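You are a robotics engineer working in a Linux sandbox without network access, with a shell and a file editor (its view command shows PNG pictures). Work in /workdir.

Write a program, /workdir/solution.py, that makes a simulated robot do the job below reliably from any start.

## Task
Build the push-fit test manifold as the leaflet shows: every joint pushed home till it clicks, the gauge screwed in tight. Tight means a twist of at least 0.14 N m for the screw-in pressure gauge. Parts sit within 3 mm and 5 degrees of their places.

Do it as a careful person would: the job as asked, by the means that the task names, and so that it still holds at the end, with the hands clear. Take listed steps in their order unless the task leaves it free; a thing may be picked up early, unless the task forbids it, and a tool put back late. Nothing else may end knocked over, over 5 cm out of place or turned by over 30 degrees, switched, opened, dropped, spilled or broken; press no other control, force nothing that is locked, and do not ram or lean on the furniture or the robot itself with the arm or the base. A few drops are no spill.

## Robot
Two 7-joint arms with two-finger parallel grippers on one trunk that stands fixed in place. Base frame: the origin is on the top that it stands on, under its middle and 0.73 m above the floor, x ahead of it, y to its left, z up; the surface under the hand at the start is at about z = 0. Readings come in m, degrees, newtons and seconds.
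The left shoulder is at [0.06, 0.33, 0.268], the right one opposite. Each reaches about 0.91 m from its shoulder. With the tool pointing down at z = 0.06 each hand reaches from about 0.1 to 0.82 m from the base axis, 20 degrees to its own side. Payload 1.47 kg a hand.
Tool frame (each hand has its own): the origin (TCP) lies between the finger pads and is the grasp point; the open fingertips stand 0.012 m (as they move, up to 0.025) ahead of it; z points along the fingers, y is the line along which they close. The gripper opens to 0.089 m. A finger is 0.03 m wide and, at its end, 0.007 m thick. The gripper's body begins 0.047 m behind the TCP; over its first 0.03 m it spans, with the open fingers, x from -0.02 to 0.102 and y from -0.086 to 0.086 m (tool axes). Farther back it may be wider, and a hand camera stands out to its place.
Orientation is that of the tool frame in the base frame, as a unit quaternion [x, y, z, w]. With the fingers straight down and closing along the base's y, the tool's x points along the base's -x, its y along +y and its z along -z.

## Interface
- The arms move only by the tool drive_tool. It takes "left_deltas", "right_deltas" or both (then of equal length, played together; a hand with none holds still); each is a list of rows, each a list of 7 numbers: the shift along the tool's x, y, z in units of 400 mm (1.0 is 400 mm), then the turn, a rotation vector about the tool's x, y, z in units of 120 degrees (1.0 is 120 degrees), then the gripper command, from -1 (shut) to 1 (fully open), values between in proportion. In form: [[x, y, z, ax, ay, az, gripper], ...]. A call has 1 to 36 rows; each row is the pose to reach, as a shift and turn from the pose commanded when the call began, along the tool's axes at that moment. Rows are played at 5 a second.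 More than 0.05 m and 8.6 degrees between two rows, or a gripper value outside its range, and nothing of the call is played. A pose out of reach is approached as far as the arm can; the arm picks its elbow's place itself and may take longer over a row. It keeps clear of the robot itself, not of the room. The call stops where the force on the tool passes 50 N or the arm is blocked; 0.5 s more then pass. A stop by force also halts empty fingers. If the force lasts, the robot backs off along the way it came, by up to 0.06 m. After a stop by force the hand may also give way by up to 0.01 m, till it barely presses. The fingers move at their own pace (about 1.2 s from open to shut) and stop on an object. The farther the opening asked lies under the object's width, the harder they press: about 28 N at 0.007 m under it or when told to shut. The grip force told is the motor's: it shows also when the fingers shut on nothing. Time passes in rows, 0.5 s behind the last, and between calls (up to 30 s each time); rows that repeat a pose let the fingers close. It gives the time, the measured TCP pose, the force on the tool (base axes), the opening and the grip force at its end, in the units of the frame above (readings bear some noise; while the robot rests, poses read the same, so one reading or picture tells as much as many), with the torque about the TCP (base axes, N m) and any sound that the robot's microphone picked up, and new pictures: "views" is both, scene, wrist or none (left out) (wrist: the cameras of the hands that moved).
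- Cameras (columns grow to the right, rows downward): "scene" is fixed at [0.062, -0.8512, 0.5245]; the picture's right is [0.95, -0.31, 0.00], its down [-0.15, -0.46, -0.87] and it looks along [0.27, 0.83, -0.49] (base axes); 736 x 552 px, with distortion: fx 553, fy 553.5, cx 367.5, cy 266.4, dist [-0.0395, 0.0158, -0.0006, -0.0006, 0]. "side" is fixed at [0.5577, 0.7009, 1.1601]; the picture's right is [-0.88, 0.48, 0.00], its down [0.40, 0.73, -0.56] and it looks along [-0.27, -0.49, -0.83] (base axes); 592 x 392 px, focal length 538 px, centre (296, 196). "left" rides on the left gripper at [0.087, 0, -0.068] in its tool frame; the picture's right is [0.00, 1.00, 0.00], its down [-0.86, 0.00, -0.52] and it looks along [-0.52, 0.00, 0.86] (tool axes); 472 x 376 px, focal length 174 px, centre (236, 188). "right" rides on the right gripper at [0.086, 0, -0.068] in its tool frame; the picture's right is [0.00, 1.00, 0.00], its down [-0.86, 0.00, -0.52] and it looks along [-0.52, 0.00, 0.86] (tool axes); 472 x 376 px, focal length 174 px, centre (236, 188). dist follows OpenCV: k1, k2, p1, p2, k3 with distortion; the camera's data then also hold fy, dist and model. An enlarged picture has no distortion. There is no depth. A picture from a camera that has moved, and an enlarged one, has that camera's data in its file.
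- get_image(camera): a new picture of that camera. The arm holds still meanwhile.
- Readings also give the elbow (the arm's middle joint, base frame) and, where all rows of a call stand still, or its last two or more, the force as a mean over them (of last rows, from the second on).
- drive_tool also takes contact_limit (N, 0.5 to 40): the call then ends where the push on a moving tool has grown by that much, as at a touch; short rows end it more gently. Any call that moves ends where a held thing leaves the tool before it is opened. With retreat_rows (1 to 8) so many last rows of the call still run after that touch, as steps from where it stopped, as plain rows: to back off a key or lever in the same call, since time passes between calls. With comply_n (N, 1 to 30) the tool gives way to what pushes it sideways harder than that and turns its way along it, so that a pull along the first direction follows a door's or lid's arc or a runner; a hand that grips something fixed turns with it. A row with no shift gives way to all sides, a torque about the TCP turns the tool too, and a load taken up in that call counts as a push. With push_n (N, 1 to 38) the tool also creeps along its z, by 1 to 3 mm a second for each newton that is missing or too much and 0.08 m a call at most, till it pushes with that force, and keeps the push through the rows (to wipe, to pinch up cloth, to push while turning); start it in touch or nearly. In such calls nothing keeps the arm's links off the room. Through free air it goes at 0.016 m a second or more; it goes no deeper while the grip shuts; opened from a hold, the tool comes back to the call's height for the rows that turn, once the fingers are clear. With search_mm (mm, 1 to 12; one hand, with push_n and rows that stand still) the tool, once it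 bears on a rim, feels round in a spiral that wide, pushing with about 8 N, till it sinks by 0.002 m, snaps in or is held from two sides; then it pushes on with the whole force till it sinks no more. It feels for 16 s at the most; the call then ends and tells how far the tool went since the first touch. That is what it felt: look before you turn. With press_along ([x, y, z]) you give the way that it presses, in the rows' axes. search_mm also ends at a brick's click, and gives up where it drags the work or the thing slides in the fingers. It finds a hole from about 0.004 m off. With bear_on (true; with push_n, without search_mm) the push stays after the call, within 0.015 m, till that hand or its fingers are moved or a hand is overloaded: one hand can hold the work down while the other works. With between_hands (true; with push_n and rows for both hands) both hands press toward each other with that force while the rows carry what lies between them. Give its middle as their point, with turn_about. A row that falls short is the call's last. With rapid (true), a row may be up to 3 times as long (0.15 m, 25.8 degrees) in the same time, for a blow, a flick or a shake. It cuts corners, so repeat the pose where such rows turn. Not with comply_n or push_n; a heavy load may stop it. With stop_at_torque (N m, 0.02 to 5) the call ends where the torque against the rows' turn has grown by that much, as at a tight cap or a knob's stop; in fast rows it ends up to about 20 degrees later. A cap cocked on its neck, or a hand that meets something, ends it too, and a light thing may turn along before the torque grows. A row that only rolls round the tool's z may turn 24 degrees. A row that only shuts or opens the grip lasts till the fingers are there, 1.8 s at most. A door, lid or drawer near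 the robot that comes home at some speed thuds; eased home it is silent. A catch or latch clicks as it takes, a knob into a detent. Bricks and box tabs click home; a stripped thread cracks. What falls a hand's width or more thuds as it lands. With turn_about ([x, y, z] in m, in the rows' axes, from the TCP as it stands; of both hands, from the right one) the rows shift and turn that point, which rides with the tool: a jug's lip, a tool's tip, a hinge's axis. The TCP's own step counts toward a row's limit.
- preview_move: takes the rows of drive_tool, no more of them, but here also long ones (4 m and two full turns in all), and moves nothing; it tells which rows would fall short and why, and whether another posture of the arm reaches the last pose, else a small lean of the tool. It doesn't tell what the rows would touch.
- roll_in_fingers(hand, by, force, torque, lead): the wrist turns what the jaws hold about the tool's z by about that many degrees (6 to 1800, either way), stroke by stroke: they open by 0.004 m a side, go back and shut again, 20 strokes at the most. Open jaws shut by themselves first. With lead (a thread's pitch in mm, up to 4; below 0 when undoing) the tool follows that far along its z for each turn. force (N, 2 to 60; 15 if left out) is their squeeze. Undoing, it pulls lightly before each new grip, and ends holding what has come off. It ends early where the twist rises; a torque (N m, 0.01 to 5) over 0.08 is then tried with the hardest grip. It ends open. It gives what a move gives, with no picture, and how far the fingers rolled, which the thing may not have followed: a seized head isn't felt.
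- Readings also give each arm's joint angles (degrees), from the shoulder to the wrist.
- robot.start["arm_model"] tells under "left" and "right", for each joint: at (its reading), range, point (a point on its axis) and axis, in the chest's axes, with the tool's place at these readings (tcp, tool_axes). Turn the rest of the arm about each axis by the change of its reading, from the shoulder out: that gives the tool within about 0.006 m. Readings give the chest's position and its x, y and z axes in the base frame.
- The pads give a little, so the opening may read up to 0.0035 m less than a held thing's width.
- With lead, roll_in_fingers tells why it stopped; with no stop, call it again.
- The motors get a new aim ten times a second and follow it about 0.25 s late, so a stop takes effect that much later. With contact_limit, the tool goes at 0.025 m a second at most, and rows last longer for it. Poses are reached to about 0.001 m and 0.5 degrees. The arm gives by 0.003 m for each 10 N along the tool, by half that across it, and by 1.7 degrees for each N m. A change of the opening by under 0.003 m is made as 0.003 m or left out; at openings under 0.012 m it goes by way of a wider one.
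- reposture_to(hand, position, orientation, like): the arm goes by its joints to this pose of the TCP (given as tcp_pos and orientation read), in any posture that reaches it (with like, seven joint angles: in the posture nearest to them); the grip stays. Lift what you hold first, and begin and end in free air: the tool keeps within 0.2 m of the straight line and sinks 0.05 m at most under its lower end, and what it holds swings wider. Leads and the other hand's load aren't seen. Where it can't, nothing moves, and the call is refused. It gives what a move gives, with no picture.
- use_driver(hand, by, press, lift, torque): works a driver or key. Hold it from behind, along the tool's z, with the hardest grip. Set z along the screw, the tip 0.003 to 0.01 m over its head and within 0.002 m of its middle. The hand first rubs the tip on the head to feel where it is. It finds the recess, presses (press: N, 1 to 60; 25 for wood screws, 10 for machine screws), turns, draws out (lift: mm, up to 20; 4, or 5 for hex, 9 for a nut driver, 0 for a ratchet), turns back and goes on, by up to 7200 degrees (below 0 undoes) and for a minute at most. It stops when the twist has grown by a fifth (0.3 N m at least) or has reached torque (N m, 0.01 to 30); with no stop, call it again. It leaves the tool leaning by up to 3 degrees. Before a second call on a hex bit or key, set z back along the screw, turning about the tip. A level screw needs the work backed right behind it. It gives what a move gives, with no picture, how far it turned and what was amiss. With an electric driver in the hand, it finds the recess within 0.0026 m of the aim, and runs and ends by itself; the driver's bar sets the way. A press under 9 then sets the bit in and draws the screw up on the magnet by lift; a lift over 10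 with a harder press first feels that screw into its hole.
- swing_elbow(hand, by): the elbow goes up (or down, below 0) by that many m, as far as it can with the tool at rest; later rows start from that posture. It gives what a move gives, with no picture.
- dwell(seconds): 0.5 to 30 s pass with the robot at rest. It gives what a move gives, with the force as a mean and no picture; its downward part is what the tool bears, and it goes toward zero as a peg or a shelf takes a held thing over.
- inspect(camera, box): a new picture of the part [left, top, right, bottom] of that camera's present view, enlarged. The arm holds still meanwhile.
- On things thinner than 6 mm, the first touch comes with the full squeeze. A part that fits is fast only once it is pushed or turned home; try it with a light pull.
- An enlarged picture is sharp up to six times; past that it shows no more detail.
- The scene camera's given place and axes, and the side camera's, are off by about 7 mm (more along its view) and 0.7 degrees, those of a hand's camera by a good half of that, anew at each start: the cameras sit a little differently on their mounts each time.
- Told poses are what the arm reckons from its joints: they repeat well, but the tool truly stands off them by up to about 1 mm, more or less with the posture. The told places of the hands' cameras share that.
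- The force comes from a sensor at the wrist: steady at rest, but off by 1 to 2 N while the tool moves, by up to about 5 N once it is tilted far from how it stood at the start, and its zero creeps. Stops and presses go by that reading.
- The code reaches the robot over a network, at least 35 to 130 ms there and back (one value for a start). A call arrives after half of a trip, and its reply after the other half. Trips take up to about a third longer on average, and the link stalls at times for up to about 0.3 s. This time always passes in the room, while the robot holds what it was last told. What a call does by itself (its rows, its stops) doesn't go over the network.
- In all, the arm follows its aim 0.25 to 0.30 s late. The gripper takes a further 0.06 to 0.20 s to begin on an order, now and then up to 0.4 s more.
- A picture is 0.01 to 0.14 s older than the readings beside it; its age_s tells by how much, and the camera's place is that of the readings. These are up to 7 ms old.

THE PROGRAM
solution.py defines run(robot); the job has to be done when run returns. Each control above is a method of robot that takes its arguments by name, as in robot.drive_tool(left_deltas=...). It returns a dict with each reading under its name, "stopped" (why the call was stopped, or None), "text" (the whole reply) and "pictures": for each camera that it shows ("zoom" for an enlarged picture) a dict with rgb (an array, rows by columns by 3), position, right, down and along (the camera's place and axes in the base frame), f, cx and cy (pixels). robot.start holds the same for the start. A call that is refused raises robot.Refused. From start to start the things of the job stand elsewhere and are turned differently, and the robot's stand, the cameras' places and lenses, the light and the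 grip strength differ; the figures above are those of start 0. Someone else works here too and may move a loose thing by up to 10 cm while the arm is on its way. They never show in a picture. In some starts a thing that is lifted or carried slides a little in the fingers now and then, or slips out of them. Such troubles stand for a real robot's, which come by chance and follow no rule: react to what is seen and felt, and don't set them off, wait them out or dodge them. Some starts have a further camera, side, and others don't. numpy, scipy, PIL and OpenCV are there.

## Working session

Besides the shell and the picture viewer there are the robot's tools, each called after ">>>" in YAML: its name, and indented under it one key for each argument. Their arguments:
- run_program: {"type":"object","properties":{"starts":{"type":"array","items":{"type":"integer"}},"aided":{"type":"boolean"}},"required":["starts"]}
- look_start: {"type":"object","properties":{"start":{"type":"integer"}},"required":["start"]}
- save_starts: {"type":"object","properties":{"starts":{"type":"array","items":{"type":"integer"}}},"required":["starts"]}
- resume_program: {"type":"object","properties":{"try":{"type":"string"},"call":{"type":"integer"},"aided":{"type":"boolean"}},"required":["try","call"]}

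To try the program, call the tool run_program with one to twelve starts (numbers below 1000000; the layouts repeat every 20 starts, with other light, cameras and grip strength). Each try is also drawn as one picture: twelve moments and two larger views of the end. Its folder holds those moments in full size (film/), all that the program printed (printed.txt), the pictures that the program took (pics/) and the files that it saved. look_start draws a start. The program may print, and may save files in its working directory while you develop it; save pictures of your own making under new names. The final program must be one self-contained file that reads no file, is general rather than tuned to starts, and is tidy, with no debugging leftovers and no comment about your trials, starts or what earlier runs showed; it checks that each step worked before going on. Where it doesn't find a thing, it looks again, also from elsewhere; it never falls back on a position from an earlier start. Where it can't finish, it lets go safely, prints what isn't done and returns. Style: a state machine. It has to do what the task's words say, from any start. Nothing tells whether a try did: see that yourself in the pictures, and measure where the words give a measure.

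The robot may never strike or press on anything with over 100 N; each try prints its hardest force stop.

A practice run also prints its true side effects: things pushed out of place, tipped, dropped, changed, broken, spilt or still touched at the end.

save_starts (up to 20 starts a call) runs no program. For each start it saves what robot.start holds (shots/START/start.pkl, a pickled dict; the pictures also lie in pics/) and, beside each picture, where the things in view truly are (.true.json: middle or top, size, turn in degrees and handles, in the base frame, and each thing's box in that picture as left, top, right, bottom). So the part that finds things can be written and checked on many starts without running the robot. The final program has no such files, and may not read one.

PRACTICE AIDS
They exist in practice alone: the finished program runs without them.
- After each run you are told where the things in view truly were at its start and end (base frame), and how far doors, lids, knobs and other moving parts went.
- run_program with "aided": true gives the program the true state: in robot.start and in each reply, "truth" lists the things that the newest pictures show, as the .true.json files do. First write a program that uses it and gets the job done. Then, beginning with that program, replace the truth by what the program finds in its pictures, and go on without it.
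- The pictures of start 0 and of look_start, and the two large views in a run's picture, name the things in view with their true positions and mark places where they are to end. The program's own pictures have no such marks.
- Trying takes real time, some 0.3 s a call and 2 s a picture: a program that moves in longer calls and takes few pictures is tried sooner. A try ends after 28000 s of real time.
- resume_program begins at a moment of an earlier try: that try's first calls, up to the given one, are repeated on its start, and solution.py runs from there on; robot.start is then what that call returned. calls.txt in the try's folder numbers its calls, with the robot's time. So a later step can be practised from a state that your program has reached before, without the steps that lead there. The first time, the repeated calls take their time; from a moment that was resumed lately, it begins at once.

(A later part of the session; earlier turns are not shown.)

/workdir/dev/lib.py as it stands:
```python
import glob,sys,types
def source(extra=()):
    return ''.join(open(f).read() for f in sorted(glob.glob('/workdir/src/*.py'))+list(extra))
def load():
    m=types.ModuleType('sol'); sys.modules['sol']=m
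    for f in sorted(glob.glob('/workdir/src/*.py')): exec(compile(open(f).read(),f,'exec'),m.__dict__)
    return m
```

```bash
cd /workdir; cat src/80_job.py
```

```text
# ---------------------------------------------------------------------------
# The job
# ---------------------------------------------------------------------------

THREAD_PITCH = 1.4      # mm
TIGHT = 0.2             # N m; the task asks for 0.14 at least
HARDEST_PUSH = 37       # N
SIDEWAYS_GIVE = 0.15 * MM   # how far the arm gives for each newton across the tool
MOST_SETBACKS = 12      # for one step


class Job:
    """A state machine: each state is a method that gives the next state, or None at the end.

    survey > calibrate > [search >] next_step
    next_step > [search >] approach > grip > set_down > next_step, for a part that would get shut in
    next_step > [search >] approach > grip [> set_down > approach > grip] > carry > align > seat
              > push or screw > release > check [> press, twist or take_out > ...] > next_step
    next_step > finish, when all is mounted and the lever has been checked once more
    A setback in any state leads to recover, and too many in one step lead to give_up.
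    """

    def __init__(self, robot):
        self.link, self.bench = Link(robot), Bench()
        self.hands = right, left = Hand(self.link, 'right'), Hand(self.link, 'left')
        right.other, left.other = left, right
        self.planner = Planner(self.bench, self.hands)
        self.overviews, self.setbacks, self.presses = [], 0, 0
        self.unweighed = set(STEPS)                 # parts that may yet have to be moved ahead of their turn
        self.sought = set()                         # parts that the last search did not find
        self.rechecks = ['shut-off valve']          # what later steps may have disturbed
        self.part = self.joint = None               # the step in hand
        self.early = False                          # the part is only being moved, ahead of its turn
        self.hand = self.watcher = None             # who does it, and who looks on from the side
        self.view = None                            # the newest picture of the part where it lies
        self.staging = False                        # the part has to be set down and taken anew
        self.seen = None                            # the joint as the working hand finds it
        self.seated = self.fast = False             # the part stands in its joint; it has clicked or is tight

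    def run(self):
        state = self.survey
        while state is not None:
            try:
                state = state()
            except Setback as setback:
                print(f'{state.__name__}: {setback}')
                self.setbacks += 1
                state = self.recover
            if self.setbacks > MOST_SETBACKS:
                self.setbacks, state = 0, self.give_up

    # ----- getting about -----

    def travel(self, move):
        """Takes the hand along a clear way to the pose above the move's goal."""
        hand = move.hand
        hand.entered = None
        if hand.load is None:
            hand.set_opening(min(move.opening, hand.opening))
        for direct in (True, False, False):
            solids = self.bench.solids(hand.load) + hand.other.solids()
            way = hand.arm.route(hand.posture, move.posture, solids, hand.spheres(), self.planner.random, direct)
            if way is None:
                break
            with suppress(NoWay):
                for posture in way[:-1]:
                    hand.reposture(posture, hand.arm.tcp(posture))
                hand.reposture(move.posture, move.above)
                hand.opening = move.opening if hand.load is None else hand.opening
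                hand.entered = move
                return hand.move(move.above)
        raise NoWay(f'no clear way for the {hand.side} arm')

    def take_first(self, moves):
        """Travels the first of the moves that has a clear way, after the other hand has made room."""
        for move in itertools.islice((move for move in moves if not move.is_like(self.planner.barred)), 4):
            with suppress(NoWay):
                self.make_room(move.hand)
                self.travel(move)
                return move
            self.planner.barred.append(move)
        raise NoWay('no way to get a hand there')

    def rest(self, hand):
        if hand.load is None and hand.rest is not None and np.abs(hand.posture - hand.rest).max() > 0.15:
            pose = hand.arm.tcp(hand.rest)
            self.travel(Move(hand, pose, pose, hand.rest, 0, hand.opening))

    def make_room(self, hand):
        """Sends the other hand to its rest; where this one bars its way, this one goes first."""
        try:
            self.rest(hand.other)
        except NoWay:
            self.rest(hand)
            self.rest(hand.other)

    def aim_at(self, hands, target, distance, azimuths, slants):
        """Brings the camera of one of the hands near the target. Gives that hand."""
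        return self.take_first(cheapest_first(
            move for hand in hands for move in self.planner.viewpoints(hand, target, distance, azimuths, slants))).hand

    # ----- states: finding things -----

    def survey(self):
        """Looks over the bench from above with both hands and finds the table and what stands fixed on it."""
        for hand in sorted(self.hands, key=lambda hand: abs(hand.pose[1, 3])):
            self.travel(self.planner.perch(hand, 0.29 + 0.01 * (self.setbacks % 4), (0.29, 0.33, 0.25)))
        self.overviews = [hand.overview() for hand in self.hands]
        self.bench.find_table(self.overviews)
        for name in self.bench.fixtures:
            if not self.bench.find_fixture(name, self.overviews):
                raise Setback(f'the {name} was not found')
        self.bench.surveyed = True
        for hand in self.hands:
            hand.rest = self.planner.perch(hand, 0.22, (0.52, 0.48, 0.44, 0.40)).posture
        return self.calibrate

    def calibrate(self):
        """Learns how each hand's camera sits on its mount, and where the manifold is, from views of it."""
        manifold, pairs = self.bench.fixtures['manifold'], []
        tees = carry(manifold.pose, np.array([(x, y, z) for y in TEES.values() for x, z in ((0, TEE_TOP), (-31, 20))]) * MM)
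        for hand, overview in zip(self.hands, self.overviews):
            outward, views = np.sign(hand.arm.shoulder[1]), [overview]
            for azimuth in (190, 280, 10):
                azimuths = outward * (azimuth + np.array([0, -15, 15, -30, 30]))
                views.append(self.aim_at([hand], tees.mean(0), 0.27, azimuths, (19, 2, 39)).look(tees, 0.02))
            pairs += [(view, manifold) for view in views]
        for widths in ((6, 3, 1.5), (1, 0.6)):
            fit(pairs, [Unknown(hand.lens, 'correction', 4, 0.5) for hand in self.hands]
                + [Unknown(manifold, 'pose', (6, 6, 0), (0, 0, 1), manifold.pose)], [], widths)
        for name in ('board', 'rack', 'leaflet'):
            body = self.bench.fixtures[name]
            fit([(view, body) for view in self.overviews], [Unknown(body, 'pose', (8, 8, 0), (0, 0, 2), body.pose)],
                self.bench.known(), (5, 2.5, 1.2))
        for part in self.bench.missing():
            self.bench.find_part(part, self.overviews)
        self.overviews = []
        return self.search

    def next_step(self):
        bench, self.setbacks, self.presses = self.bench, 0, 0
        self.planner.start_afresh()
        to_do = [name for name in STEPS if name not in bench.mounted]
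        if not to_do + self.rechecks:
            return self.finish
        self.part = self.part_to_move(to_do[1:])
        self.early = self.part is not None
        if not self.early:
            self.part = bench.parts[to_do[0] if to_do else self.rechecks.pop()]
        self.joint = bench.joint(self.part)
        self.seated = self.fast = self.part.name in bench.mounted
        return self.check if self.seated else self.search

    def part_to_move(self, later):
        """A part of the later steps that would get shut in where it lies and can be taken now, or None."""
        for name in [name for name in later if name in self.unweighed]:
            part = self.bench.parts[name]
            if part.pose is None or not self.planner.gets_shut_in(part):
                self.unweighed.remove(name)
            elif self.planner.best_pick(part, to_mount=False):
                self.unweighed.remove(name)
                return part
        return None

    def search(self):
        """Looks for missing parts from close by: where they were, at the rack, then all over the table."""
        bench = self.bench
        places = [(place, (19, 2, 39)) for name, place in bench.last_seen.items() if bench.parts[name].pose is None]
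        if any(map(is_pipe, bench.missing())):
            places.append((bench.fixtures['rack'].point(0.05), (44, 30)))
        grid = [np.array([x, y, 0]) for x in (0.08, 0.26, 0.44, 0.6, -0.08) for y in (-0.16, 0.16, -0.36, 0.36, 0, -0.55, 0.55)]
        grid.sort(key=lambda place: np.linalg.norm(place - places[0][0]) if places else 0)
        places += [(place, (19, 2, 39)) for place in grid if bench.on_table(place)]
        for turned, (place, slants) in itertools.product((0, 150), places):
            if self.part not in bench.missing() and (turned or self.sought.issuperset(bench.missing())):
                break
            with suppress(NoWay):
                self.search_at(place, turned + np.arange(180, 540, 30), slants)
        self.sought = set(bench.missing())
        if self.part in self.sought:
            self.setbacks += 5
            raise Setback(f'the {self.part.name} was not found')
        return self.next_step if self.part is None else self.approach

    def search_at(self, place, azimuths, slants):
        """Looks round the place, and at whatever may be a missing part there also from another side."""
        hand, leads = self.aim_at(self.hands, place, 0.3, azimuths, slants), []
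        view = hand.look(place, 0.14)
        for part in self.bench.missing():
            for score, pose, _ in ranked(self.bench.sightings(part, view, True))[:2]:
                if score > FAINT:
                    middle = carry(pose, part.length / 2 * UP)
                    leads.append((score, part, middle, hand.look(middle, part.length / 2 + 0.035)))
        for _, part, middle, first in ranked(leads):
            if part.pose is None:
                azimuths = bearing(first.pose[:3, 3] - middle) + np.array([120, -120, 150, -150, 90, -90, 180, 60, -60])
                second = self.aim_at(self.hands, middle, 0.23, azimuths, (38, 28, 50)).look(middle, part.length / 2 + 0.045)
                self.bench.pin_down(part, [first, second], middle)

    # ----- states: taking a part -----

    def approach(self):
        """Brings a hand over the part and makes sure, from close by, how the part lies."""
        part = self.part
        for attempt in range(8):
            move = self.planner.best_pick(part, to_mount=not self.early)
            if move is None:
                self.planner.start_afresh()
                self.setbacks += 2
                self.bench.lose(part)
                raise NoWay(f'no way to take the {part.name}')
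            with suppress(NoWay):
                self.hand, self.staging, planned = self.take_first([move]).hand, move.staging, part.pose
                self.examine()
                distance, degrees = move.follow(part, planned)
                if distance < max(2, attempt + 1) * MM and degrees < 4 + attempt:
                    return self.grip
                self.hand.entered = None
        raise Setback(f'the {part.name} could not be approached')

    def leniency(self):
        """A part that keeps being found again where it was is hard to make out from here; less is asked of its looks."""
        return 0.05 * max(0, self.setbacks - 2)

    def examine(self):
        part = self.part
        self.view = self.hand.look(part.middle(), part.length / 2 + 0.03)
        if not self.bench.confirm(part, self.view, self.leniency()):
            raise Setback(f'the {part.name} is no longer where it was')

    def grip(self):
        """Goes down to the part, with a last look on the way, grips it and lifts it."""
        hand, part = self.hand, self.part
        move, planned = hand.entered, part.pose
        hand.go(way_out(move.goal, RISE), stride=0.02, rest=1)
        view = hand.look(part.middle(), part.length / 2 + 0.01)
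        rating = self.bench.settle(part, view, self.view) + self.bench.resemblance(part, view)
        sideways = np.cross((part.pose - planned)[:3, 3], unit(part.middle() - view.pose[:3, 3]))
        if rating < -0.15 - 3 * self.leniency() or np.linalg.norm(sideways) > 0.005:
            part.pose = planned
            raise Setback(f'the {part.name} has moved')
        move.follow(part, planned)
        self.close_in()
        if not hand.back_out():
            raise Setback('the lift was stopped')
        self.check_load()
        return self.set_down if self.staging else self.carry

    def close_in(self):
        hand, move = self.hand, self.hand.entered
        hand.go(lifted(move.goal, 0.028))
        if not hand.move(move.goal, stride=0.003, contact_limit=6):
            if np.linalg.norm((hand.pose - move.goal)[:3, 3]) > 0.003:
                self.planner.barred.append(move)
                raise Setback(f'the fingers met something on their way down to the {self.part.name}')
            hand.go(lifted(hand.pose, 0.001))
        hand.take(self.part, move.grasp)

    def check_load(self):
        """Makes sure that the part is still between the fingers, and finds how it sits there.
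        Says whether it sits as before."""
        self.hand.confirm_hold()
        view = self.hand.look([self.part.point(0), self.part.point(self.part.length)], 0.015)
        return self.hand.find_load([view], []) < 0.0025

    def bring(self, plan):
        """Carries the part by one of the planned moves, and plans anew if it has slid on the way."""
        for _ in range(3):
            move = self.take_first(plan())
            if self.check_load():
                break
        return move

    def set_down(self):
        """Sets the part down where it can be taken the right way."""
        self.put_on_table(lambda: self.planner.useful_stagings(self.hand))
        self.setbacks += 1
        self.examine()
        return self.next_step if self.early else self.approach

    def put_on_table(self, plan):
        hand = self.hand
        move = self.bring(plan)
        hand.go(way_out(move.goal, RISE), stride=0.02, rest=1)
        if hand.move(lifted(move.goal, 0.006), stride=0.004, contact_limit=6):
            hand.move(lifted(move.goal, -0.005), stride=0.001, contact_limit=3)
        hand.confirm_hold()
        hand.let_go(move.opening)
        hand.back_out()

    # ----- states: mounting it -----

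    def carry(self):
        """Brings the part over its joint, and the free hand's camera to the side of it."""
        hand, part = self.hand, self.part
        self.bring(lambda: self.planner.mountings(hand, part, inverse(hand.in_tool), hand.span))
        self.watcher = None
        with suppress(NoWay):
            self.watcher = self.take_first(self.planner.side_views(hand, self.joint)).hand
        return self.align

    def sight_joint(self):
        """Finds how the part sits in the fingers and where its joint is, from both in the same pictures."""
        hand, part, mouth = self.hand, self.part, self.joint.mouth
        hand.confirm_hold()
        points = [part.point(0), part.point(min(part.length, 0.05)), mouth, mouth - 0.015 * UP]
        views = [each.look(points, part.radius + 0.008) for each in (hand, self.watcher) if each is not None]
        host = replace(self.joint.host)
        others = self.bench.known(self.joint.host) + [host]
        unknowns = [Unknown(host, 'pose', (1, 1, 0.7), 0, shift(*mouth))]
        unknowns += [Unknown(view, 'told', slack, 0.12, view.told) for view, slack in zip(views, (0.3, 1.5))]
        fit([(view, host) for view in views], unknowns, others, (2.5, 1.2, 0.6, 0.3))
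        hand.find_load(views, others)
        heading = bearing(part.pose[:3, 0])
        if has_lever(part) and abs(wrapped(heading - self.joint.heading)) < 7:
            heading = self.joint.heading
        self.seen = replace(self.joint, mouth=carry(host.pose @ inverse(self.joint.host.pose), mouth), heading=heading)

    def held_at(self, height, aside=(0, 0)):
        """The tool's pose that puts the held part's end so high above the joint's mouth."""
        return shift(*aside) @ self.seen.place(height, self.seen.heading) @ inverse(self.hand.in_tool)

    def offset(self):
        """From the joint's mouth to the held part's end."""
        return self.part.pose[:3, 3] - self.seen.mouth

    def align(self):
        """Lines the part up over its joint."""
        for height in (0.008, 0.004, 0.004, 0.004):
            self.sight_joint()
            if self.offset()[2] < 0.01 and np.linalg.norm(self.offset()[:2]) < 0.001 and lean(self.part.pose) < 1.2:
                break
            self.hand.go(self.held_at(height), stride=0.01, rest=1)
        return self.seat

    def seat(self):
        """Lowers the part gently; where it lands on the rim, tries again a little aside."""
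        hand, inside = self.hand, 0.0025 if is_gauge(self.part) else 0.006
        self.link.clicks = 0
        for aside in [(0, 0)] + [(turn('z', angle) @ spot(1.5, 0))[:2, 3] for angle in range(0, 360, 60)]:
            hand.go(self.held_at(0.003, aside), stride=0.01, rest=1)
            hand.tare()
            hand.move(self.held_at(-inside - 0.0035, aside), stride=0.001, contact_limit=9)
            hand.confirm_hold()
            if self.offset()[2] < -inside:
                return self.screw if is_gauge(self.part) else self.push
        raise Setback(f'the {self.part.name} does not go in')

    def bear_down(self, lowest):
        """Pushes straight down, harder step by step, till the joint clicks or the tool is down at the lowest height."""
        hand = self.hand
        for _ in range(16):
            if self.link.clicks or hand.force[2] > HARDEST_PUSH or hand.pose[2, 3] < lowest:
                break
            hand.move(shift(*SIDEWAYS_GIVE * hand.force[:2], -0.002) @ hand.aim)
        self.fast = self.link.clicks > 0
        hand.move(hand.pose, stride=0.005)

    def push(self):
        """Pushes the part home as far as the grip allows: it may slide between the pads first."""
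        hand, home = self.hand, self.held_at(-self.joint.depth)[2, 3]
        hand.move(lifted(hand.aim, home - hand.aim[2, 3]), stride=0.002, contact_limit=15)
        self.bear_down(home - 0.0035)
        if not self.fast and not all(map(self.is_held_sideways, (-1, 1))):
            raise Setback(f'the {self.part.name} has missed its joint')
        return self.release

    def is_held_sideways(self, side):
        hand, middle = self.hand, self.hand.aim
        free = hand.move(middle @ shift(y=0.004 * side), stride=0.001, contact_limit=5)
        hand.move(middle)
        return not free

    def screw(self):
        """Rolls the gauge in between the fingers till the twist has risen to the torque asked for."""
        hand = self.hand
        with suppress(NoWay):
            self.rest(hand.other)
        self.leave_in_joint()
        for _ in range(5):
            stopped = hand.roll(by=1800, lead=THREAD_PITCH, torque=TIGHT, force=25)
            if stopped:
                self.fast = 'torque asked' in stopped
                break
        return self.release

    def leave_in_joint(self):
        part, self.seated = self.part, True
        part.pose = self.joint.place(-self.joint.depth, bearing(part.pose[:3, 0]))
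        part.sunk = self.joint.depth * (is_pipe(part) or is_gauge(part))
        self.hand.let_go()

    def release(self):
        hand = self.hand
        move, hand.entered = hand.entered, None
        self.leave_in_joint()
        hand.set_opening(move.opening)
        hand.go(hand.aim @ shift(z=-DRAW_BACK), stride=0.015)
        return self.check

    def check(self):
        """Sees to what the part in its joint still lacks. A click tells that a push fit is home;
        the gauge's height, the lever's heading and a part that has not clicked are looked at."""
        part = self.part
        if not self.fast or is_gauge(part) or has_lever(part):
            proud = self.view_mounted()
            if proud is None and not self.fast:
                self.seated = False
                self.bench.lose(part)
                raise Setback(f'the {part.name} is not in its joint')
            if is_gauge(part) and self.fast and (proud or 0) > 0.0028 and part.name not in self.bench.mounted:
                return self.take_out
        if not self.fast:
            return self.twist if is_gauge(part) else self.press if self.presses < 2 else self.take_out
        if has_lever(part) and abs(self.lever_error()) > min(2 + 0.25 * self.setbacks, 3.5):
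            return self.twist
        self.bench.mounted.add(part.name)
        return self.next_step

    def lever_error(self):
        return wrapped(self.joint.heading - bearing(self.part.pose[:3, 0]))

    def view_mounted(self):
        """How far the part stands proud of its place, or None if it is not seen there. Notes its heading."""
        part, joint, host = self.part, self.joint, self.joint.host
        headings, ends = range(0, 360, 10 if has_lever(part) else 360), np.array([joint.mouth, part.point(part.length)])
        sides, slants = np.array([0, -30, 30, -60, 60, -90, 90, -135, 135]), (55, 68, 40)
        if has_lever(part):     # from high up the lever shows whichever way it faces
            sides, slants = bearing(part.pose[:3, 0]) + sides[:5], (32, 20, 40, 10)
        for first in (0, 90, -90):
            view = self.aim_at(self.hands, ends.mean(0), 0.22, first + sides, slants).look(ends, 0.03)
            guesses = [joint.place(height * MM - joint.depth, heading) for height in (0, 4, 8, 12) for heading in headings]
            found, base = replace(part, front=2), replace(host)
            _, found.pose = best(match(view, found, guesses, self.bench.known(part), 0.002, 0.0007))
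            support = fit([(view, found), (view, base)], [Unknown(found, 'pose', (1, 1, 3), (1, 1, 6), found.pose),
                                                          Unknown(view, 'told', 1.0, 0.12, view.told)],
                          self.bench.known(part, host) + [base, found], (2.5, 1.2, 0.6, 0.3))[0]
            if support > 0.4:
                part.pose = joint.place(-joint.depth, bearing(found.pose[:3, 0]))
                return (found.pose - part.pose)[2, 3]
        return None

    def press(self):
        """Presses on the part's top with shut fingers till the joint clicks."""
        move = self.take_first(self.planner.pressings(self.part))
        hand = self.hand = move.hand
        self.link.clicks, self.presses = 0, self.presses + 1
        hand.go(lifted(move.goal, 0.02), stride=0.015, rest=1)
        hand.tare()
        if hand.move(lifted(move.goal, -0.005), stride=0.002, contact_limit=5):
            raise Setback(f'the fingers did not meet the {self.part.name}')
        self.bear_down(move.goal[2, 3] - 0.004)
        hand.back_out()
        if not self.fast:
            self.planner.barred.append(move)
            raise Setback(f'the {self.part.name} did not click')
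        return self.check

    def regrip(self, angle):
        """Takes the part anew where it stands, with room to turn it by the angle or by a share of it, which it gives."""
        for share in (1, 0.5, 0.25):
            moves = self.planner.turning_picks(self.part, share * angle)
            if moves:
                break
        self.hand = self.take_first(moves).hand
        self.hand.go(way_out(self.hand.entered.goal, RISE), stride=0.02)
        self.close_in()
        return share * angle

    def take_out(self):
        """Takes out a part that will not go home, to mount it afresh. The yellow pipe then was the wrong way up."""
        self.regrip(0)
        hand, part = self.hand, self.part
        self.setbacks += 1
        if is_gauge(part):
            hand.roll(by=-1800, lead=-THREAD_PITCH, force=40)
            hand.set_opening(0)
        self.fast = not hand.move(lifted(hand.aim, 0.008), stride=0.002, contact_limit=12)
        if self.fast:
            self.bench.mounted.add(part.name)
            return self.release
        self.seated, self.presses = False, 0
        if part.name == 'yellow pipe':
            hand.in_tool = inverse(hand.pose) @ part.reversed()
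        hand.back_out()
        self.check_load()
        return self.set_down

    def twist(self):
        """Swivels the valve till its lever faces the dots, or goes on screwing the gauge in."""
        angle = self.regrip(self.lever_error() * has_lever(self.part))
        hand, part, move = self.hand, self.part, self.hand.entered
        self.setbacks += 1
        if is_gauge(part):
            return self.screw
        axis, start = shift(*part.pose[:3, 3]), hand.aim
        arc = [axis @ turn('z', step) @ inverse(axis) @ start for step in np.linspace(0, angle, 3 + int(abs(angle) / 5))]
        hand.play(arc[1:] + arc[-1:])
        move.goal, move.above = hand.aim, way_out(hand.aim, LIFT)
        self.leave_in_joint()
        hand.set_opening(move.opening)
        hand.back_out()
        return self.check

    # ----- states: when things go wrong, and the end -----

    def get_clear(self):
        """Notes a part that has fallen, and takes the hands out of whatever they are in."""
        for hand in self.hands:
            fallen = hand.load is not None and not hand.holds()
            if hand.load is not None and self.seated or fallen and np.linalg.norm(self.part.point(0) - self.joint.mouth) < 0.025:
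                self.leave_in_joint()
            elif fallen:
                self.bench.lose(hand.load)
                hand.let_go(hand.span)
            if hand.entered is not None:
                if hand.load is None:
                    hand.set_opening(hand.entered.opening)
                hand.back_out()

    def recover(self):
        """Goes on from where the step has got to. A grip that keeps failing is given up for a new one."""
        if self.hand is not None and self.hand.entered is not None:
            self.planner.note_failure(self.hand.entered)
        self.get_clear()
        if self.part is None:
            return self.search if self.hands[0].lens.correction[:3, 3].any() else self.survey
        if self.seated:
            return self.check
        if self.hand is not None and self.hand.load is not None:
            self.check_load()
            change = self.setbacks % 3 == 2 and not self.early
            return self.set_down if self.staging != change else self.carry
        return self.search

    def give_up(self):
        """Lets go safely. A part that could not be moved early is left for its turn, and the job goes on."""
        with suppress(Setback):
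            self.get_clear()
        if self.hand is not None and self.hand.load is not None:
            self.planner.start_afresh()
            with suppress(Setback):
                self.put_on_table(lambda: self.planner.stagings(self.hand, fall=np.inf))
        return self.next_step if self.early and all(hand.load is None for hand in self.hands) else self.finish

    def finish(self):
        for hand in self.hands + self.hands[:1]:
            with suppress(Setback):
                self.rest(hand)
        undone = [name for name in STEPS if name not in self.bench.mounted]
        print('Not done: ' + ', '.join(undone) if undone else 'The manifold is built.')


def run(robot):
    Job(robot).run()
```

```bash
cd /workdir; cat src/60_hand.py
```

```text
# ---------------------------------------------------------------------------
# The hands: commands, readings and pictures
# ---------------------------------------------------------------------------

RISE = 0.035        # the way out from a part leads up by this much, then back along the fingers


def way_out(poses, distance):
    return lifted(poses, min(distance, RISE)) @ shift(z=-max(distance - RISE, 0))


class Link:
    """Passes calls to the robot and keeps the newest readings."""

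    def __init__(self, robot):
        self.robot, self.reading, self.clicks = robot, dict(robot.start), 0

    def call(self, control, **arguments):
        try:
            reply = getattr(self.robot, control)(**arguments)
        except self.robot.Refused as refusal:
            raise NoWay(f'{control} was refused: {refusal}') from refusal
        self.reading.update(reply)
        heard = [line for line in reply['text'].splitlines() if line.startswith('heard')]
        self.clicks += any('snap' in line or 'click' in line for line in heard)
        return reply


def as_piece(solid, colour, spare=0):
    x, y, z = (solid.half + solid.bulge) / MM + spare
    if solid.bulge:
        return lathe(colour, (-z, 0.5 * x), (-0.5 * z, x), (0.5 * z, x), (z, 0.5 * x), sides=10, at=solid.pose)
    if solid.round:
        return lathe(colour, (-z, x), (z, x), sides=14, at=solid.pose)
    return block(colour, (-x, x), (-y, y), (-z, z), at=solid.pose)


def finger_solids(side, opening):
    """A finger's pad, the block behind it and the room that its links take, in the tool frame."""
    half, tip = opening / 2 / MM, fingertip(opening) / MM
    return [box((-15, 15), side * np.array([half, half + 7]), (tip - 39, tip)),
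            box((-9, 9), side * np.array([half + 1, half + 14]), (tip - 50, tip - 9)),
            box((-16, 16), side * np.array([half + 2, 90]), (-70, tip - 35))]


class GripUnknown(Unknown):
    def __init__(self, hand, shifts, turns, anchor):
        super().__init__(hand, 'in_tool', shifts, turns, anchor)
        self.tool = hand.pose

    def put(self, amounts):
        super().put(amounts)
        self.owner.load.pose = self.tool @ self.owner.in_tool


class Hand:
    def __init__(self, link, side):
        self.link, self.side, self.other = link, side, None
        self.arm, self.lens = Arm(link.reading, side), Lens()
        picture = link.reading['pictures'][side]
        self.focal, self.centre = picture['f'], np.array([picture['cx'], picture['cy']])
        self.picture_size = np.array(picture['rgb'].shape[1::-1])
        self.aim = self.pose                # the pose last commanded
        self.opening = FULL_OPENING         # the opening last commanded
        self.rest = None                    # the posture in which it waits, out of the other's way
        self.load = self.in_tool = None     # the held part and its pose in the tool frame
        self.span = 0.0                     # the held part's width between the pads
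        self.entered = None                 # the move that it is in the middle of
        self.idle_force = np.zeros(3)       # what the force sensor reads in free air

    def read(self, name):
        return np.array(self.link.reading[f'{self.side}_{name}'])

    @property
    def pose(self):
        return frame(self.read('tcp_pos'), Rotation.from_quat(self.read('orientation')).as_matrix())

    @property
    def posture(self):
        return np.radians(self.read('joint angles'))

    @property
    def width(self):
        return float(self.read('width'))

    @property
    def force(self):
        return self.read('contact_force') - self.idle_force

    def tare(self):
        self.idle_force = self.read('contact_force')

    def is_near(self, move):
        return (np.linalg.norm((self.pose - move.above)[:3, 3]) < 0.03 and np.abs(self.posture - move.posture).max() < 0.6
                and np.linalg.norm(rotation_vector(inverse(self.pose) @ move.above)) < 22)

    def holds(self):
        return self.load is not None and self.width > self.span - 0.007

    def confirm_hold(self):
        if not self.holds():
            raise Setback(f'the {self.load.name} slipped out')

    def spheres(self):
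        gripper = gripper_spheres(self.width)
        return gripper if self.load is None else np.vstack([gripper, load_spheres(self.load, self.in_tool)])

    def solids(self, posture=None, spare=SELF_GAP):
        """This arm as an obstacle for the other: its column and links, and as the last three its fingers."""
        posture = self.posture if posture is None else posture
        centres, radii = self.arm.spheres(posture)
        bulky = gripper_spheres(self.width)
        bulky = np.vstack([bulky[bulky[:, 3] > 0.02], [(0, y, -0.015 - 0.4 * abs(y), 0.043) for y in (-0.05, 0, 0.05)]])
        centres, radii = np.vstack([centres, place_spheres(self.arm.tcp(posture), bulky)]), np.r_[radii, bulky[:, 3]]
        radii[:5] += spare      # the others are generous as they are
        return ((self.arm.berth if spare else self.arm.column)
                + [Solid(shift(*centre), np.zeros(3), False, radius) for centre, radius in zip(centres, radii)])

    def update(self):
        if self.load is not None:
            self.load.pose = self.pose @ self.in_tool

    def play(self, poses, **options):
        """Plays the poses as rows. Says whether they were played to the end."""
        back, grip = inverse(self.aim), float(np.clip(2 * self.opening / FULL_OPENING - 1, -1, 1))
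        rows = [[*((back @ pose)[:3, 3] / 0.4).tolist(), *(rotation_vector(back @ pose) / 120).tolist(), grip]
                for pose in poses]
        reply = self.link.call('drive_tool', **{f'{self.side}_deltas': rows}, **options)
        whole = not reply['stopped'] and 'out of reach' not in reply['text']
        self.aim = poses[-1] if whole and 'push_n' not in options else self.pose
        self.update()
        return whole

    def move(self, goal, stride=0.04, rest=0, **options):
        """Goes straight to the goal, by the stride each row, and rests there for so many rows."""
        start = self.aim
        way, twist = goal[:3, 3] - start[:3, 3], np.radians(rotation_vector(inverse(start) @ goal))
        count = max(1, int(np.ceil(max(np.linalg.norm(way) / stride, np.degrees(np.linalg.norm(twist)) / 8))))
        poses = [shift(*way * share) @ start @ nudge(np.r_[0, 0, 0, twist * share])
                 for share in np.r_[np.arange(1, count + 1) / count, np.ones(rest)]]
        batch = max(1, min(36, int(170 / max(np.degrees(np.linalg.norm(twist)) / count, 1))))
        return all(self.play(poses[first:first + batch], **options) for first in range(0, len(poses), batch))

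    def go(self, goal, **options):
        """A move that has to arrive."""
        if not self.move(goal, **options):
            raise Setback(f'the {self.side} hand was stopped short: {self.link.reading["stopped"] or "out of reach"}')

    def roll(self, **options):
        """Rolls what is between the fingers. Gives the reason why that stopped, or None."""
        reply = self.link.call('roll_in_fingers', hand=self.side, **options)
        self.aim, self.opening = self.pose, self.width
        return reply['stopped']

    def reposture(self, posture, pose):
        reply = self.link.call('reposture_to', hand=self.side, position=pose[:3, 3].tolist(),
                               orientation=Rotation.from_matrix(pose[:3, :3]).as_quat().tolist(),
                               like=np.degrees(posture).tolist())
        self.aim = self.pose if reply['stopped'] else pose
        self.update()
        if reply['stopped']:
            raise Setback(f'the {self.side} arm was stopped on its way: {reply["stopped"]}')

    def back_out(self):
        """Leaves the move that it is in: straight up, then back along the fingers."""
        move, self.entered = self.entered, None
        rise = min(move.above[2, 3], move.goal[2, 3] + RISE) - self.pose[2, 3]
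        return (rise < 0.002 or self.move(lifted(self.aim, rise), stride=0.007)) and self.move(move.above, stride=0.02)

    def set_opening(self, opening):
        if abs(opening - self.opening) > 0.001:
            self.opening = opening
            self.play([self.aim])

    def take(self, part, grasp):
        """Shuts the fingers. The pads lay the part's axis along them and centre it, or lie flat on its lever."""
        self.set_opening(0)
        if abs(self.width + 0.001 - grasp.width) > 0.0045:
            raise Setback(f'the fingers closed to {self.width / MM:.0f} mm on the {part.name}')
        in_tool, aside, self.span = inverse(self.pose) @ part.pose, grasp.aside, grasp.width
        axis = in_tool[:3, 2]
        if abs(axis[1]) < 0.7:
            held = carry(in_tool, UP * (-in_tool[:3, 3] @ axis))
            swing = nudge(np.r_[0, 0, 0, np.cross(axis, unit(axis * (1, 0, 1)))])
            in_tool = shift(*held * (1, 0, 1)) @ swing @ shift(*-held) @ in_tool
            if aside:
                in_tool = in_tool @ turn('z', bearing(in_tool[1, :2] * np.sign(in_tool[1, 0]))) @ shift(x=-aside)
        self.load, self.in_tool, part.front, part.sunk = part, in_tool, 2, 0
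        self.update()

    def grip_unknown(self, shifts, turns):
        """How the load sits in the fingers: it can slide and turn between the pads, but hardly across them."""
        axis = self.in_tool[:3, 2]
        if abs(axis[1]) > 0.7:
            return GripUnknown(self, (shifts, 0.5, shifts), (0.25, turns, 0.25), np.eye(4))
        anchor = turn('y', np.degrees(np.arctan2(axis[0], axis[2])))
        anchor[:3, 3] = carry(self.in_tool, UP * (-self.in_tool[:3, 3] @ axis))
        return GripUnknown(self, (shifts, 0.5, shifts), (0, turns, 10), anchor)

    def find_load(self, views, others):
        """Fits the held part to the views. Gives how far it has slid, which is only as far as they bear out."""
        part, before, ends = self.load, self.in_tool, np.outer((0, self.load.length), UP)

        def slide():
            return np.linalg.norm(carry(self.in_tool, ends) - carry(before, ends), axis=1)

        def attempt(start, shifts, turns, widths):
            self.in_tool = start
            self.update()
            support = np.mean(fit([(view, part) for view in views], [self.grip_unknown(shifts, turns)], others, widths))
            return support - min(12 * slide().mean(), 0.12), support, self.in_tool

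        middle = carry(before, ends.mean(0))
        sight = unit((middle - CAMERA_IN_TOOL[:3, 3]) * (1, 0, 1))
        fits = [attempt(before, 3, 4, (2.5, 1.2, 0.6, 0.3)), attempt(before, 5, 10, (5, 2.5, 1.2, 0.6, 0.3))]
        fits += [attempt(shift(*depth * MM * sight) @ before, 1.5, 1.5, (1.2, 0.6, 0.3))
                 for depth in ((0, -3, 3, -6, 6) if len(views) > 1 else (0,))]
        if best(fits)[1] < 0.5:
            fits += [attempt(before @ shift(z=along), 4, 8, (3, 1.2, 0.6, 0.3)) for along in (-0.02, -0.01, 0.01, 0.02)]
        self.in_tool = best(fits)[2]
        depth = (carry(self.in_tool, ends.mean(0)) - middle) @ sight
        if len(views) == 1 and abs(depth) < 0.004:      # one picture tells depth no better than that
            self.in_tool = shift(*-depth * sight) @ self.in_tool
        self.update()
        return slide().max()

    def let_go(self, opening=None):
        """Counts the load as gone, and opens the fingers if an opening is given."""
        if self.load is not None:
            self.load.front = 0
        self.load = self.in_tool = None
        self.set_opening(opening or self.opening)

    def gripper_seen_from(self, eye):
        """The fingers, before or behind what they hold, and the housing."""
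        pose, bodies = self.pose, []
        for side in (-1, 1):
            *pad, links = map(as_piece, finger_solids(side, self.width), ('black', 'black', 'hidden'))
            beside = side * carry(inverse(pose), eye)[1] / (self.width / 2 + 0.001)
            bodies += [Body('finger', pad, [], pose=pose, front=3 if beside > 1 else 1),
                       Body('links', [links], [], pose=pose, front=3 if beside > -1 else 1)]
        return bodies + [Body('housing', [block('hidden', (-25, 25), (-54, 54), (-64, -42))], [], pose=pose, front=3)]

    def scenery(self):
        """What this hand's camera sees of the robot."""
        solids = MAST + self.solids(spare=0)[:len(self.arm.column) + 6] + self.other.solids(spare=0)[:-3]
        robot = Body('robot', [as_piece(solid, 'hidden', 8) for solid in solids], [], pose=np.eye(4))
        eye = (self.pose @ CAMERA_IN_TOOL)[:3, 3]
        own = [replace(body, front=4) if self.load is None else body for body in self.gripper_seen_from(eye)]
        return [robot] + self.other.gripper_seen_from(eye) + own

    def zoom(self, box):
        return self.link.call('inspect', camera=self.side, box=[int(edge) for edge in box])['pictures']['zoom']

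    def look(self, points, border):
        """An enlarged picture that takes in the points and a border (m) round them."""
        local = carry(inverse(self.pose @ CAMERA_IN_TOOL @ self.lens.correction), np.atleast_2d(points))
        depths = np.maximum(local[:, 2:], 0.02)
        pixels, spare = self.centre + self.focal * local[:, :2] / depths, self.focal * border / depths
        low, high = (pixels - spare).min(0), (pixels + spare).max(0)
        size = self.picture_size * np.clip(((high - low) / self.picture_size).max(), 1 / 6, 1)
        corner = np.clip((low + high - size) / 2, 0, self.picture_size - size)
        return View.of(self.zoom(np.r_[corner, corner + size]), self.lens, self.scenery())

    def overview(self, scale=3):
        """The whole picture, with its upper middle pieced together from enlarged ones."""
        picture = self.link.call('get_image', camera=self.side)['pictures'][self.side]
        if not self.lens.white.any():
            ahead = np.array([(x, y, 0) for x in np.arange(0.12, 0.42, 0.004) for y in np.arange(-0.5, 0.5, 0.004)])
            pixels = View.of(picture, self.lens).project(ahead).astype(int)
            self.lens.balance(picture['rgb'], pixels[((pixels > 0) & (pixels < self.picture_size)).all(1)])
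        whole = cv2.resize(picture['rgb'], None, fx=scale, fy=scale, interpolation=cv2.INTER_CUBIC).astype(np.float32)
        tile = self.picture_size // scale
        for column, row in itertools.product((-1, 0), (0, 1)):
            corner = np.array([self.picture_size[0] // 2 + column * tile[0], row * tile[1]])
            sharp = self.zoom(np.r_[corner, corner + tile])
            ratio = scale * picture['f'] / sharp['f']
            offset = (scale * np.array([picture['cx'], picture['cy']]) - 0.5
                      - ratio * (np.array([sharp['cx'], sharp['cy']]) - 0.5))
            patch = cv2.warpAffine(sharp['rgb'].astype(np.float32), np.c_[ratio * np.eye(2), offset], whole.shape[1::-1],
                                   borderMode=cv2.BORDER_REPLICATE)
            area = np.s_[scale * corner[1]:scale * (corner[1] + tile[1]), scale * corner[0]:scale * (corner[0] + tile[0])]
            whole[area] = patch[area] * np.median(whole[area] / np.maximum(patch[area], 1))
        enlarged = {key: scale * picture[key] for key in ('f', 'cx', 'cy')}
        return View.of({**picture, **enlarged, 'rgb': whole}, self.lens, self.scenery())
```

```bash
cd /workdir; cat dev/off.py; cat dev/t66.py; cat dev/lg.sh; ls runs/034_start196 | head -30; head -60 runs/034_start196/log.txt | cut -c1-220
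```

```text
import sys,pickle,glob,re,time; sys.path.insert(0,'/workdir/dev')
import lib,viz
S=lib.load(); S.pickle=pickle; S.SNAP=None; exec(compile(open('/workdir/dev/x_run.py').read(),'x_run','exec'),S.__dict__)
globals().update({k:v for k,v in S.__dict__.items() if k[:2]!='__'})
np.set_printoptions(precision=4,suppress=True,linewidth=200)
_E={}
def entries(d):
    if d not in _E:
        _E.clear(); f=open(f'/workdir/runs/{d}/log.pkl','rb'); out=[]
        while True:
            try: out.append(pickle.load(f))
            except (EOFError,pickle.UnpicklingError): break
        _E[d]=out
    return _E[d]
class Done(BaseException): pass
def side_of(kw): return kw.get('hand') or kw.get('camera') or ('left' if 'left_deltas' in kw else 'right')
class Replay:
    class Refused(Exception): pass
    def __init__(s,d,k): s.E=entries(d); s.start=dict(s.E[0][2]); s.k=k
    def __getattr__(s,name):
        def call(**kw):
            for j in range(s.k+1,min(len(s.E),s.k+4)):
                n,k,r=s.E[j]
                if n==name and side_of(k)==side_of(kw):
                    s.k=j
                    if isinstance(r,str): raise s.Refused(r)
                    return r
            raise Done()
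        return call
def snaps(d,state='*'):
    return sorted((int(re.search(r'snap(\d+)_',f)[1]),f) for f in glob.glob(f'/workdir/runs/{d}/snap*_{state}.pkl'))
_job={}
def at(d,call,state='*'):
    f=glob.glob(f'/workdir/runs/{d}/snap{call}_{state}.pkl')[0]; snap=pickle.load(open(f,'rb')); rep=Replay(d,call)
    if 'host' in snap['job']:
        for k in ('joint','seen'):
            if snap['job'][k]: snap['job'][k][2]['host']=snap['job']['host']
        snap['bench']['mounted']=set(snap['bench']['mounted'])
    job=Job(rep); job.link.reading.update(snap['reading']); put_snap(job,snap); return job,rep
def goto(job,rep,k):
    """readings as after logged call k"""
    rep.k=k
    for j in range(k,0,-1):
        if not isinstance(rep.E[j][2],str) and 'left_tcp_pos' in rep.E[j][2]: job.link.reading.update(rep.E[j][2]); break
    for h in job.hands: h.aim=h.pose; h.update()
def show(ims,n=3): viz.save('/workdir/view/a.png',ims,n)
def ov(view,bodies,others=(),text=None,scale=1): return viz.overlay(S,view,bodies,others,scale,text)
from off import *
d='034_start196'; E=entries(d); ims=[]
job,rep=at(d,235,'next_step'); b=job.bench; p=b.parts['relief valve']; true=np.array([.248,-.284,.018])
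print({k:(None if x.pose is None else x.middle().round(3)) for k,x in b.parts.items()})
for k in range(36,235):
    if E[k][0]=='inspect':
        goto(job,rep,k-1); h=job.hands[E[k][1]['camera']=='left']
        v=View.of(E[k][2]['pictures']['zoom'],h.lens,h.scenery())
        if v.shows(true,5):
            S_=ranked(b.sightings(p,v,True))
            print(k,h.side,[(round(s,2),carry(q,p.length/2*UP).round(3),q[:3,2].round(1)) for s,q,_ in S_[:3]], [x.round(3) for x in blobs(v,'white',b.known(p),1.5e-4,.02)])
            ims.append(E[k][2]['pictures']['zoom']['rgb'])
            st,vis=unexplained(v,b.known(p),.003/v.grain(true)); ims.append(np.uint8(np.dstack([v.shares()[NAMES.index(n)]*st for n in('red','brass','white')]).clip(0,1)*255))
show(ims[:12],4)
#!/bin/bash
# usage: lg.sh rundir from [to]
sed -n "/$2/,/${3:-ZZZZ}/p" runs/$1/log.txt | sed 's/  */ /g; s/\[ /[/g; s/ \]/]/g' | cut -c1-${W:-230}
calls.txt
film
film.png
fit001a.jpg
fit002a.jpg
fit003a.jpg
fit004a.jpg
fit004b.jpg
fit005a.jpg
fit006a.jpg
fit007a.jpg
fit008a.jpg
fit009a.jpg
fit010a.jpg
fit011a.jpg
fit011b.jpg
fit012a.jpg
fit013a.jpg
fit014a.jpg
fit014b.jpg
fit015a.jpg
fit015b.jpg
fit016a.jpg
fit016b.jpg
fit017a.jpg
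fit017b.jpg
fit018a.jpg
fit019a.jpg
fit020a.jpg
fit020b.jpg
== survey None call 0
1 repos l 0  t 2.2 [290.2 290.4 430.1] F [0.2 0.1 0. ] T [-0.01  0.03  0.  ] w 0.0887 0.1 [   3  -33   -1  112    7  113 -145]  
2 drive l 1  t 3.0 [290.4 290.1 430.1] F [0.2 0.  0. ] T [ 0.    0.03 -0.01] w 0.0887 0.0   
3 repos r 0  t 5.3 [ 290.4 -290.   429.9] F [0.4 0.  0.3] T [-0.02  0.05  0.  ] w 0.0887 0.2 [   3  -32   -1  112    7  113 -145]  
4 drive r 1  t 6.1 [ 290.5 -289.9  429.8] F [0.4 0.1 0.2] T [-0.03  0.05  0.  ] w 0.0887 0.2   
== calibrate None call 14
15 repos l 0  t 22.4 [220.  520.3 430. ] F [-0.2  0.  -0.1] T [ 0.   -0.01  0.02] w 0.0887 0.0 [-44 -30   1 109  -7 112 150]  
16 drive l 1  t 23.2 [220.1 520.2 430.2] F [-0.1  0.  -0.1] T [ 0.   -0.01  0.01] w 0.0887 0.1   
17 repos r 0  t 25.2 [191.1   2.2 234.5] F [-0.1  0.1 -0.4] T [-0.01  0.    0.  ] w 0.0887 0.0 [  67  -22    1  138    0   64 -102]  
18 drive r 1  t 26.0 [192.1   1.9 234.8] F [0.1 0.1 0. ] T [ 0.    0.01 -0.01] w 0.0887 0.0   
20 repos r 0  t 28.8 [193.5   2.8 234.3] F [ 0.3  0.2 -0.1] T [-0.03  0.04  0.  ] w 0.0887 0.0 [ 66 -22   2 137   1  64 -12]  
21 drive r 1  t 29.6 [193.4   2.8 234.3] F [ 0.3  0.3 -0.1] T [-0.04  0.03  0.  ] w 0.0887 0.0   
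23 repos r 0  t 32.3 [194.3   1.7 234.2] F [0.2 0.1 0.1] T [-0.01  0.02 -0.01] w 0.0887 0.0 [ 68 -22   0 138   0  64  78]  
24 drive r 1  t 33.1 [194.3   1.7 234.2] F [0.3 0.1 0.1] T [-0.01  0.03 -0.01] w 0.0887 0.1   
26 repos r 0  t 36.3 [ 220. -520.  430.] F [0.4 0.  0.2] T [0.   0.04 0.  ] w 0.0887 0.0 [-43 -29   0 109  -7 112 150]  
27 drive r 1  t 37.1 [ 220.1 -519.9  429.6] F [ 0.1 -0.3  0.1] T [0.03 0.02 0.  ] w 0.0887 0.0   
28 repos l 0  t 42.8 [191.3   1.2 233.7] F [0.2 0.  0. ] T [-0.01  0.03  0.01] w 0.0887 0.1 [  66  -23    2  138    1   64 -102]  
29 drive l 1  t 43.6 [191.6   1.3 234.1] F [0.1 0.1 0.1] T [-0.01  0.02  0.  ] w 0.0887 0.1   
31 repos l 0  t 46.4 [193.3   0.2 233.9] F [-0.2  0.  -0.1] T [ 0.01 -0.03  0.  ] w 0.0887 0.2 [ 66 -22   2 138   1  64 -13]  
32 drive l 1  t 47.2 [193.4   0.1 234. ] F [ 0.  -0.3  0.1] T [0.04 0.   0.  ] w 0.0887 0.1   
34 repos l 0  t 50.0 [194.3   2.3 234.1] F [ 0.1 -0.1  0.1] T [0.02 0.01 0.  ] w 0.0887 0.0 [ 66 -23   1 138   1  64  77]  
35 drive l 1  t 50.8 [194.4   2.2 234.2] F [0.1 0.  0. ] T [0. 0. 0.] w 0.0887 0.0   
== search None call 36
37 repos l 0  t 64.0 [255.8 204.  242. ] F [-0.2 -0.2  0.4] T [ 0.02 -0.02  0.  ] w 0.0887 0.1 [ 50 -33   0 144 -16  88 -37]  
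38 drive l 1  t 64.8 [255.8 203.7 242. ] F [-0.2 -0.2  0.4] T [ 0.03 -0.03 -0.01] w 0.0887 0.0   
44 repos l 0  t 71.4 [220.2 519.9 430.1] F [-0.2  0.   0.1] T [-0.01 -0.02  0.01] w 0.0887 0.1 [-42 -30   0 110  -7 112 150]  
45 drive l 1  t 72.2 [220.3 519.8 430. ] F [-0.1  0.   0.2] T [-0.01 -0.01  0.01] w 0.0887 0.0   
46 repos r 0  t 75.1 [ 505.4 -104.8  413.3] F [0.1 0.1 0.1] T [-0.03  0.02  0.  ] w 0.0887 0.1 [ 18  12   3  71  11 102 106]  
47 repos r 0  t 76.8 [248.9 329.1 195.4] F [ 0.  -0.3  0.2] T [ 0.03  0.01 -0.02] w 0.0887 0.1 [67 50  1 50 18 81 85]  
48 drive r 1  t 78.4 [249.4 330.4 196.1] F [ 0.1 -0.3  0.1] T [ 0.03  0.02 -0.02] w 0.0887 0.1   
   pin_down green pipe [214. 343.  50.] True [213.9 336.1  53.9] [-0. -0.  1.]
50 repos r 0  t 83.9 [487.5 -36.3 490.7] F [ 0.4  0.5 -0.3] T [-0.08  0.06  0.02] w 0.0887 0.1 [ 23   9   6  66  13  97 125]  
51 repos r 0  t 86.8 [ 221.  -520.2  430.4] F [ 0.2 -0.1  0.1] T [ 0.01  0.03 -0.01] w 0.0887 0.1 [-43 -29   1 109  -7 112 150]  
52 drive r 1  t 88.4 [ 219.9 -520.2  430.6] F [0.2 0.  0.2] T [-0.01  0.03  0.  ] w 0.0887 0.1   
53 repos l 0  t 91.9 [330.2 349.  215.4] F [0. 0. 0.] T [-0.01  0.01  0.  ] w 0.0887 0.0 [ -6 -22  -2 139   4  82  12]  
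54 drive l 1  t 92.7 [330.4 349.3 215.7] F [-0.1 -0.1  0.1] T [0.01 0.   0.  ] w 0.0887 0.1   
   pin_down red pipe [295. 336.  70.] True [295.  335.5  70.2] [-0.01 -0.01  1.  ]
56 repos l 0  t 98.4 [344.8 359.8 199.4] F [-0.1  0.   0.2] T [-0.01 -0.02  0.01] w 0.0887 0.1 [ -3 -17  -2 137  -2  80  -4]  
57 drive l 1  t 99.2 [344.5 359.8 199.3] F [-0.2  0.   0.2] T [-0.01 -0.03  0.01] w 0.0887 0.1   
59 repos l 0  t 103.8 [219.7 519.9 430.2] F [0.2 0.  0. ] T [0.   0.04 0.01] w 0.0887 0.1 [-45 -30   2 110  -6 112 149]  
60 drive l 1  t 104.6 [220.  519.9 430. ] F [0.1 0.  0. ] T [0.   0.03 0.  ] w 0.0887 0.0   
61 repos r 0  t 106.9 [427.1 -68.1 332.4] F [0.2 0.5 0.1] T [-0.07  0.03  0.  ] w 0.0887 0.0 [ 26  -3   9 102   2  84 128]  
62 repos r 0  t 108.5 [265.  150.5 216.3] F [-0.3  0.4  0.1] T [-0.06 -0.06 -0.01] w 0.0887 0.2 [ 65  10   2 106   0  63 127]  
63 drive r 1  t 109.3 [266.  150.3 216.8] F [0.  0.2 0. ] T [-0.03  0.    0.  ] w 0.0887 0.0   
65 repos r 0  t 112.2 [459.  -74.8 766.1] F [-0.1  0.5 -0.5] T [-0.01 -0.08 -0.06] w 0.0887 0.1 [ 36 -20  -2  82  -4  50 129]  
66 repos r 0  t 115.3 [ 220.1 -520.2  430. ] F [0.2 0.  0.1] T [-0.01  0.03  0.  ] w 0.0887 0.1 [-43 -29   0 109  -7 112 150]  
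67 drive r 1  t 116.2 [ 220.2 -520.1  430.1] F [0.1 0.1 0.2] T [-0.02  0.02  0.  ] w 0.0887 0.0   
68 repos l 0  t 119.9 [196.9 427.  262. ] F [0.1 0.  0.2] T [0.   0.02 0.01] w 0.0887 0.1 [-32 -45  -1 146  -2  98  -3]  
69 drive l 1  t 120.8 [196.8 427.5 261.8] F [0.  0.  0.2] T [-0.01  0.    0.01] w 0.0887 0.1   
71 repos l 0  t 124.0 [440.2 348.5 216.5] F [0.4 0.  0. ] T [0.   0.03 0.01] w 0.0887 0.1 [ -2 -16  -1 136   0  61 -93]  
72 drive l 1  t 124.8 [439.6 349.1 216.2] F [-0.2  0.   0.3] T [ 0.   -0.03  0.  ] w 0.0887 0.0   
74 repos l 0  t 128.0 [310.1 192.5 141.9] F [ 0.1 -0.1  0.2] T [0.01 0.01 0.  ] w 0.0887 0.0 [ 52 -22 -23 150  -8  62 -11]  
75 repos l 0  t 129.4 [121.9  86.5 200.2] F [-0.2 -0.2  0.2] T [ 0.03 -0.03  0.  ] w 0.0887 0.0 [ 69 -25   3 144   5  81   9]  
76 drive l 1  t 130.2 [122.4  86.6 200.2] F [-0.2 -0.2  0.3] T [ 0.02 -0.02  0.  ] w 0.0887 0.0   
78 repos l 0  t 134.5 [430.7 154.1 216.2] F [ 0.  -0.1  0.2] T [0.03 0.   0.01] w 0.0887 0.1 [  28  -10   -2  130   -1   60 -124]  
79 drive l 1  t 135.3 [430.4 153.9 216.3] F [ 0.  -0.1  0.2] T [ 0.03 -0.01  0.  ] w 0.0887 0.0   
81 repos l 0  t 137.1 [425.9 138.3 315.5] F [-0.1  0.  -0.1] T [ 0.02 -0.02  0.  ] w 0.0887 0.0 [  21  -21   10  127   -7   64 -126]  
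82 repos l 0  t 139.2 [269.1 544.4 216.6] F [ 0.1 -0.1  0.1] T [0.03 0.01 0.01] w 0.0887 0.0 [-44 -34  -1 149   0  65 -75]  
83 drive l 1  t 140.0 [269.4 544.5 216.4] F [ 0.1 -0.2  0.1] T [0.04 0.02 0.  ] w 0.0887 0.1   
85 repos l 0  t 141.8 [183.2 569.4 170.9] F [ 0.  -0.1  0.1] T [0.02 0.   0.  ] w 0.0887 0.1 [-59 -32   4 155  -8  64 -85]  
```

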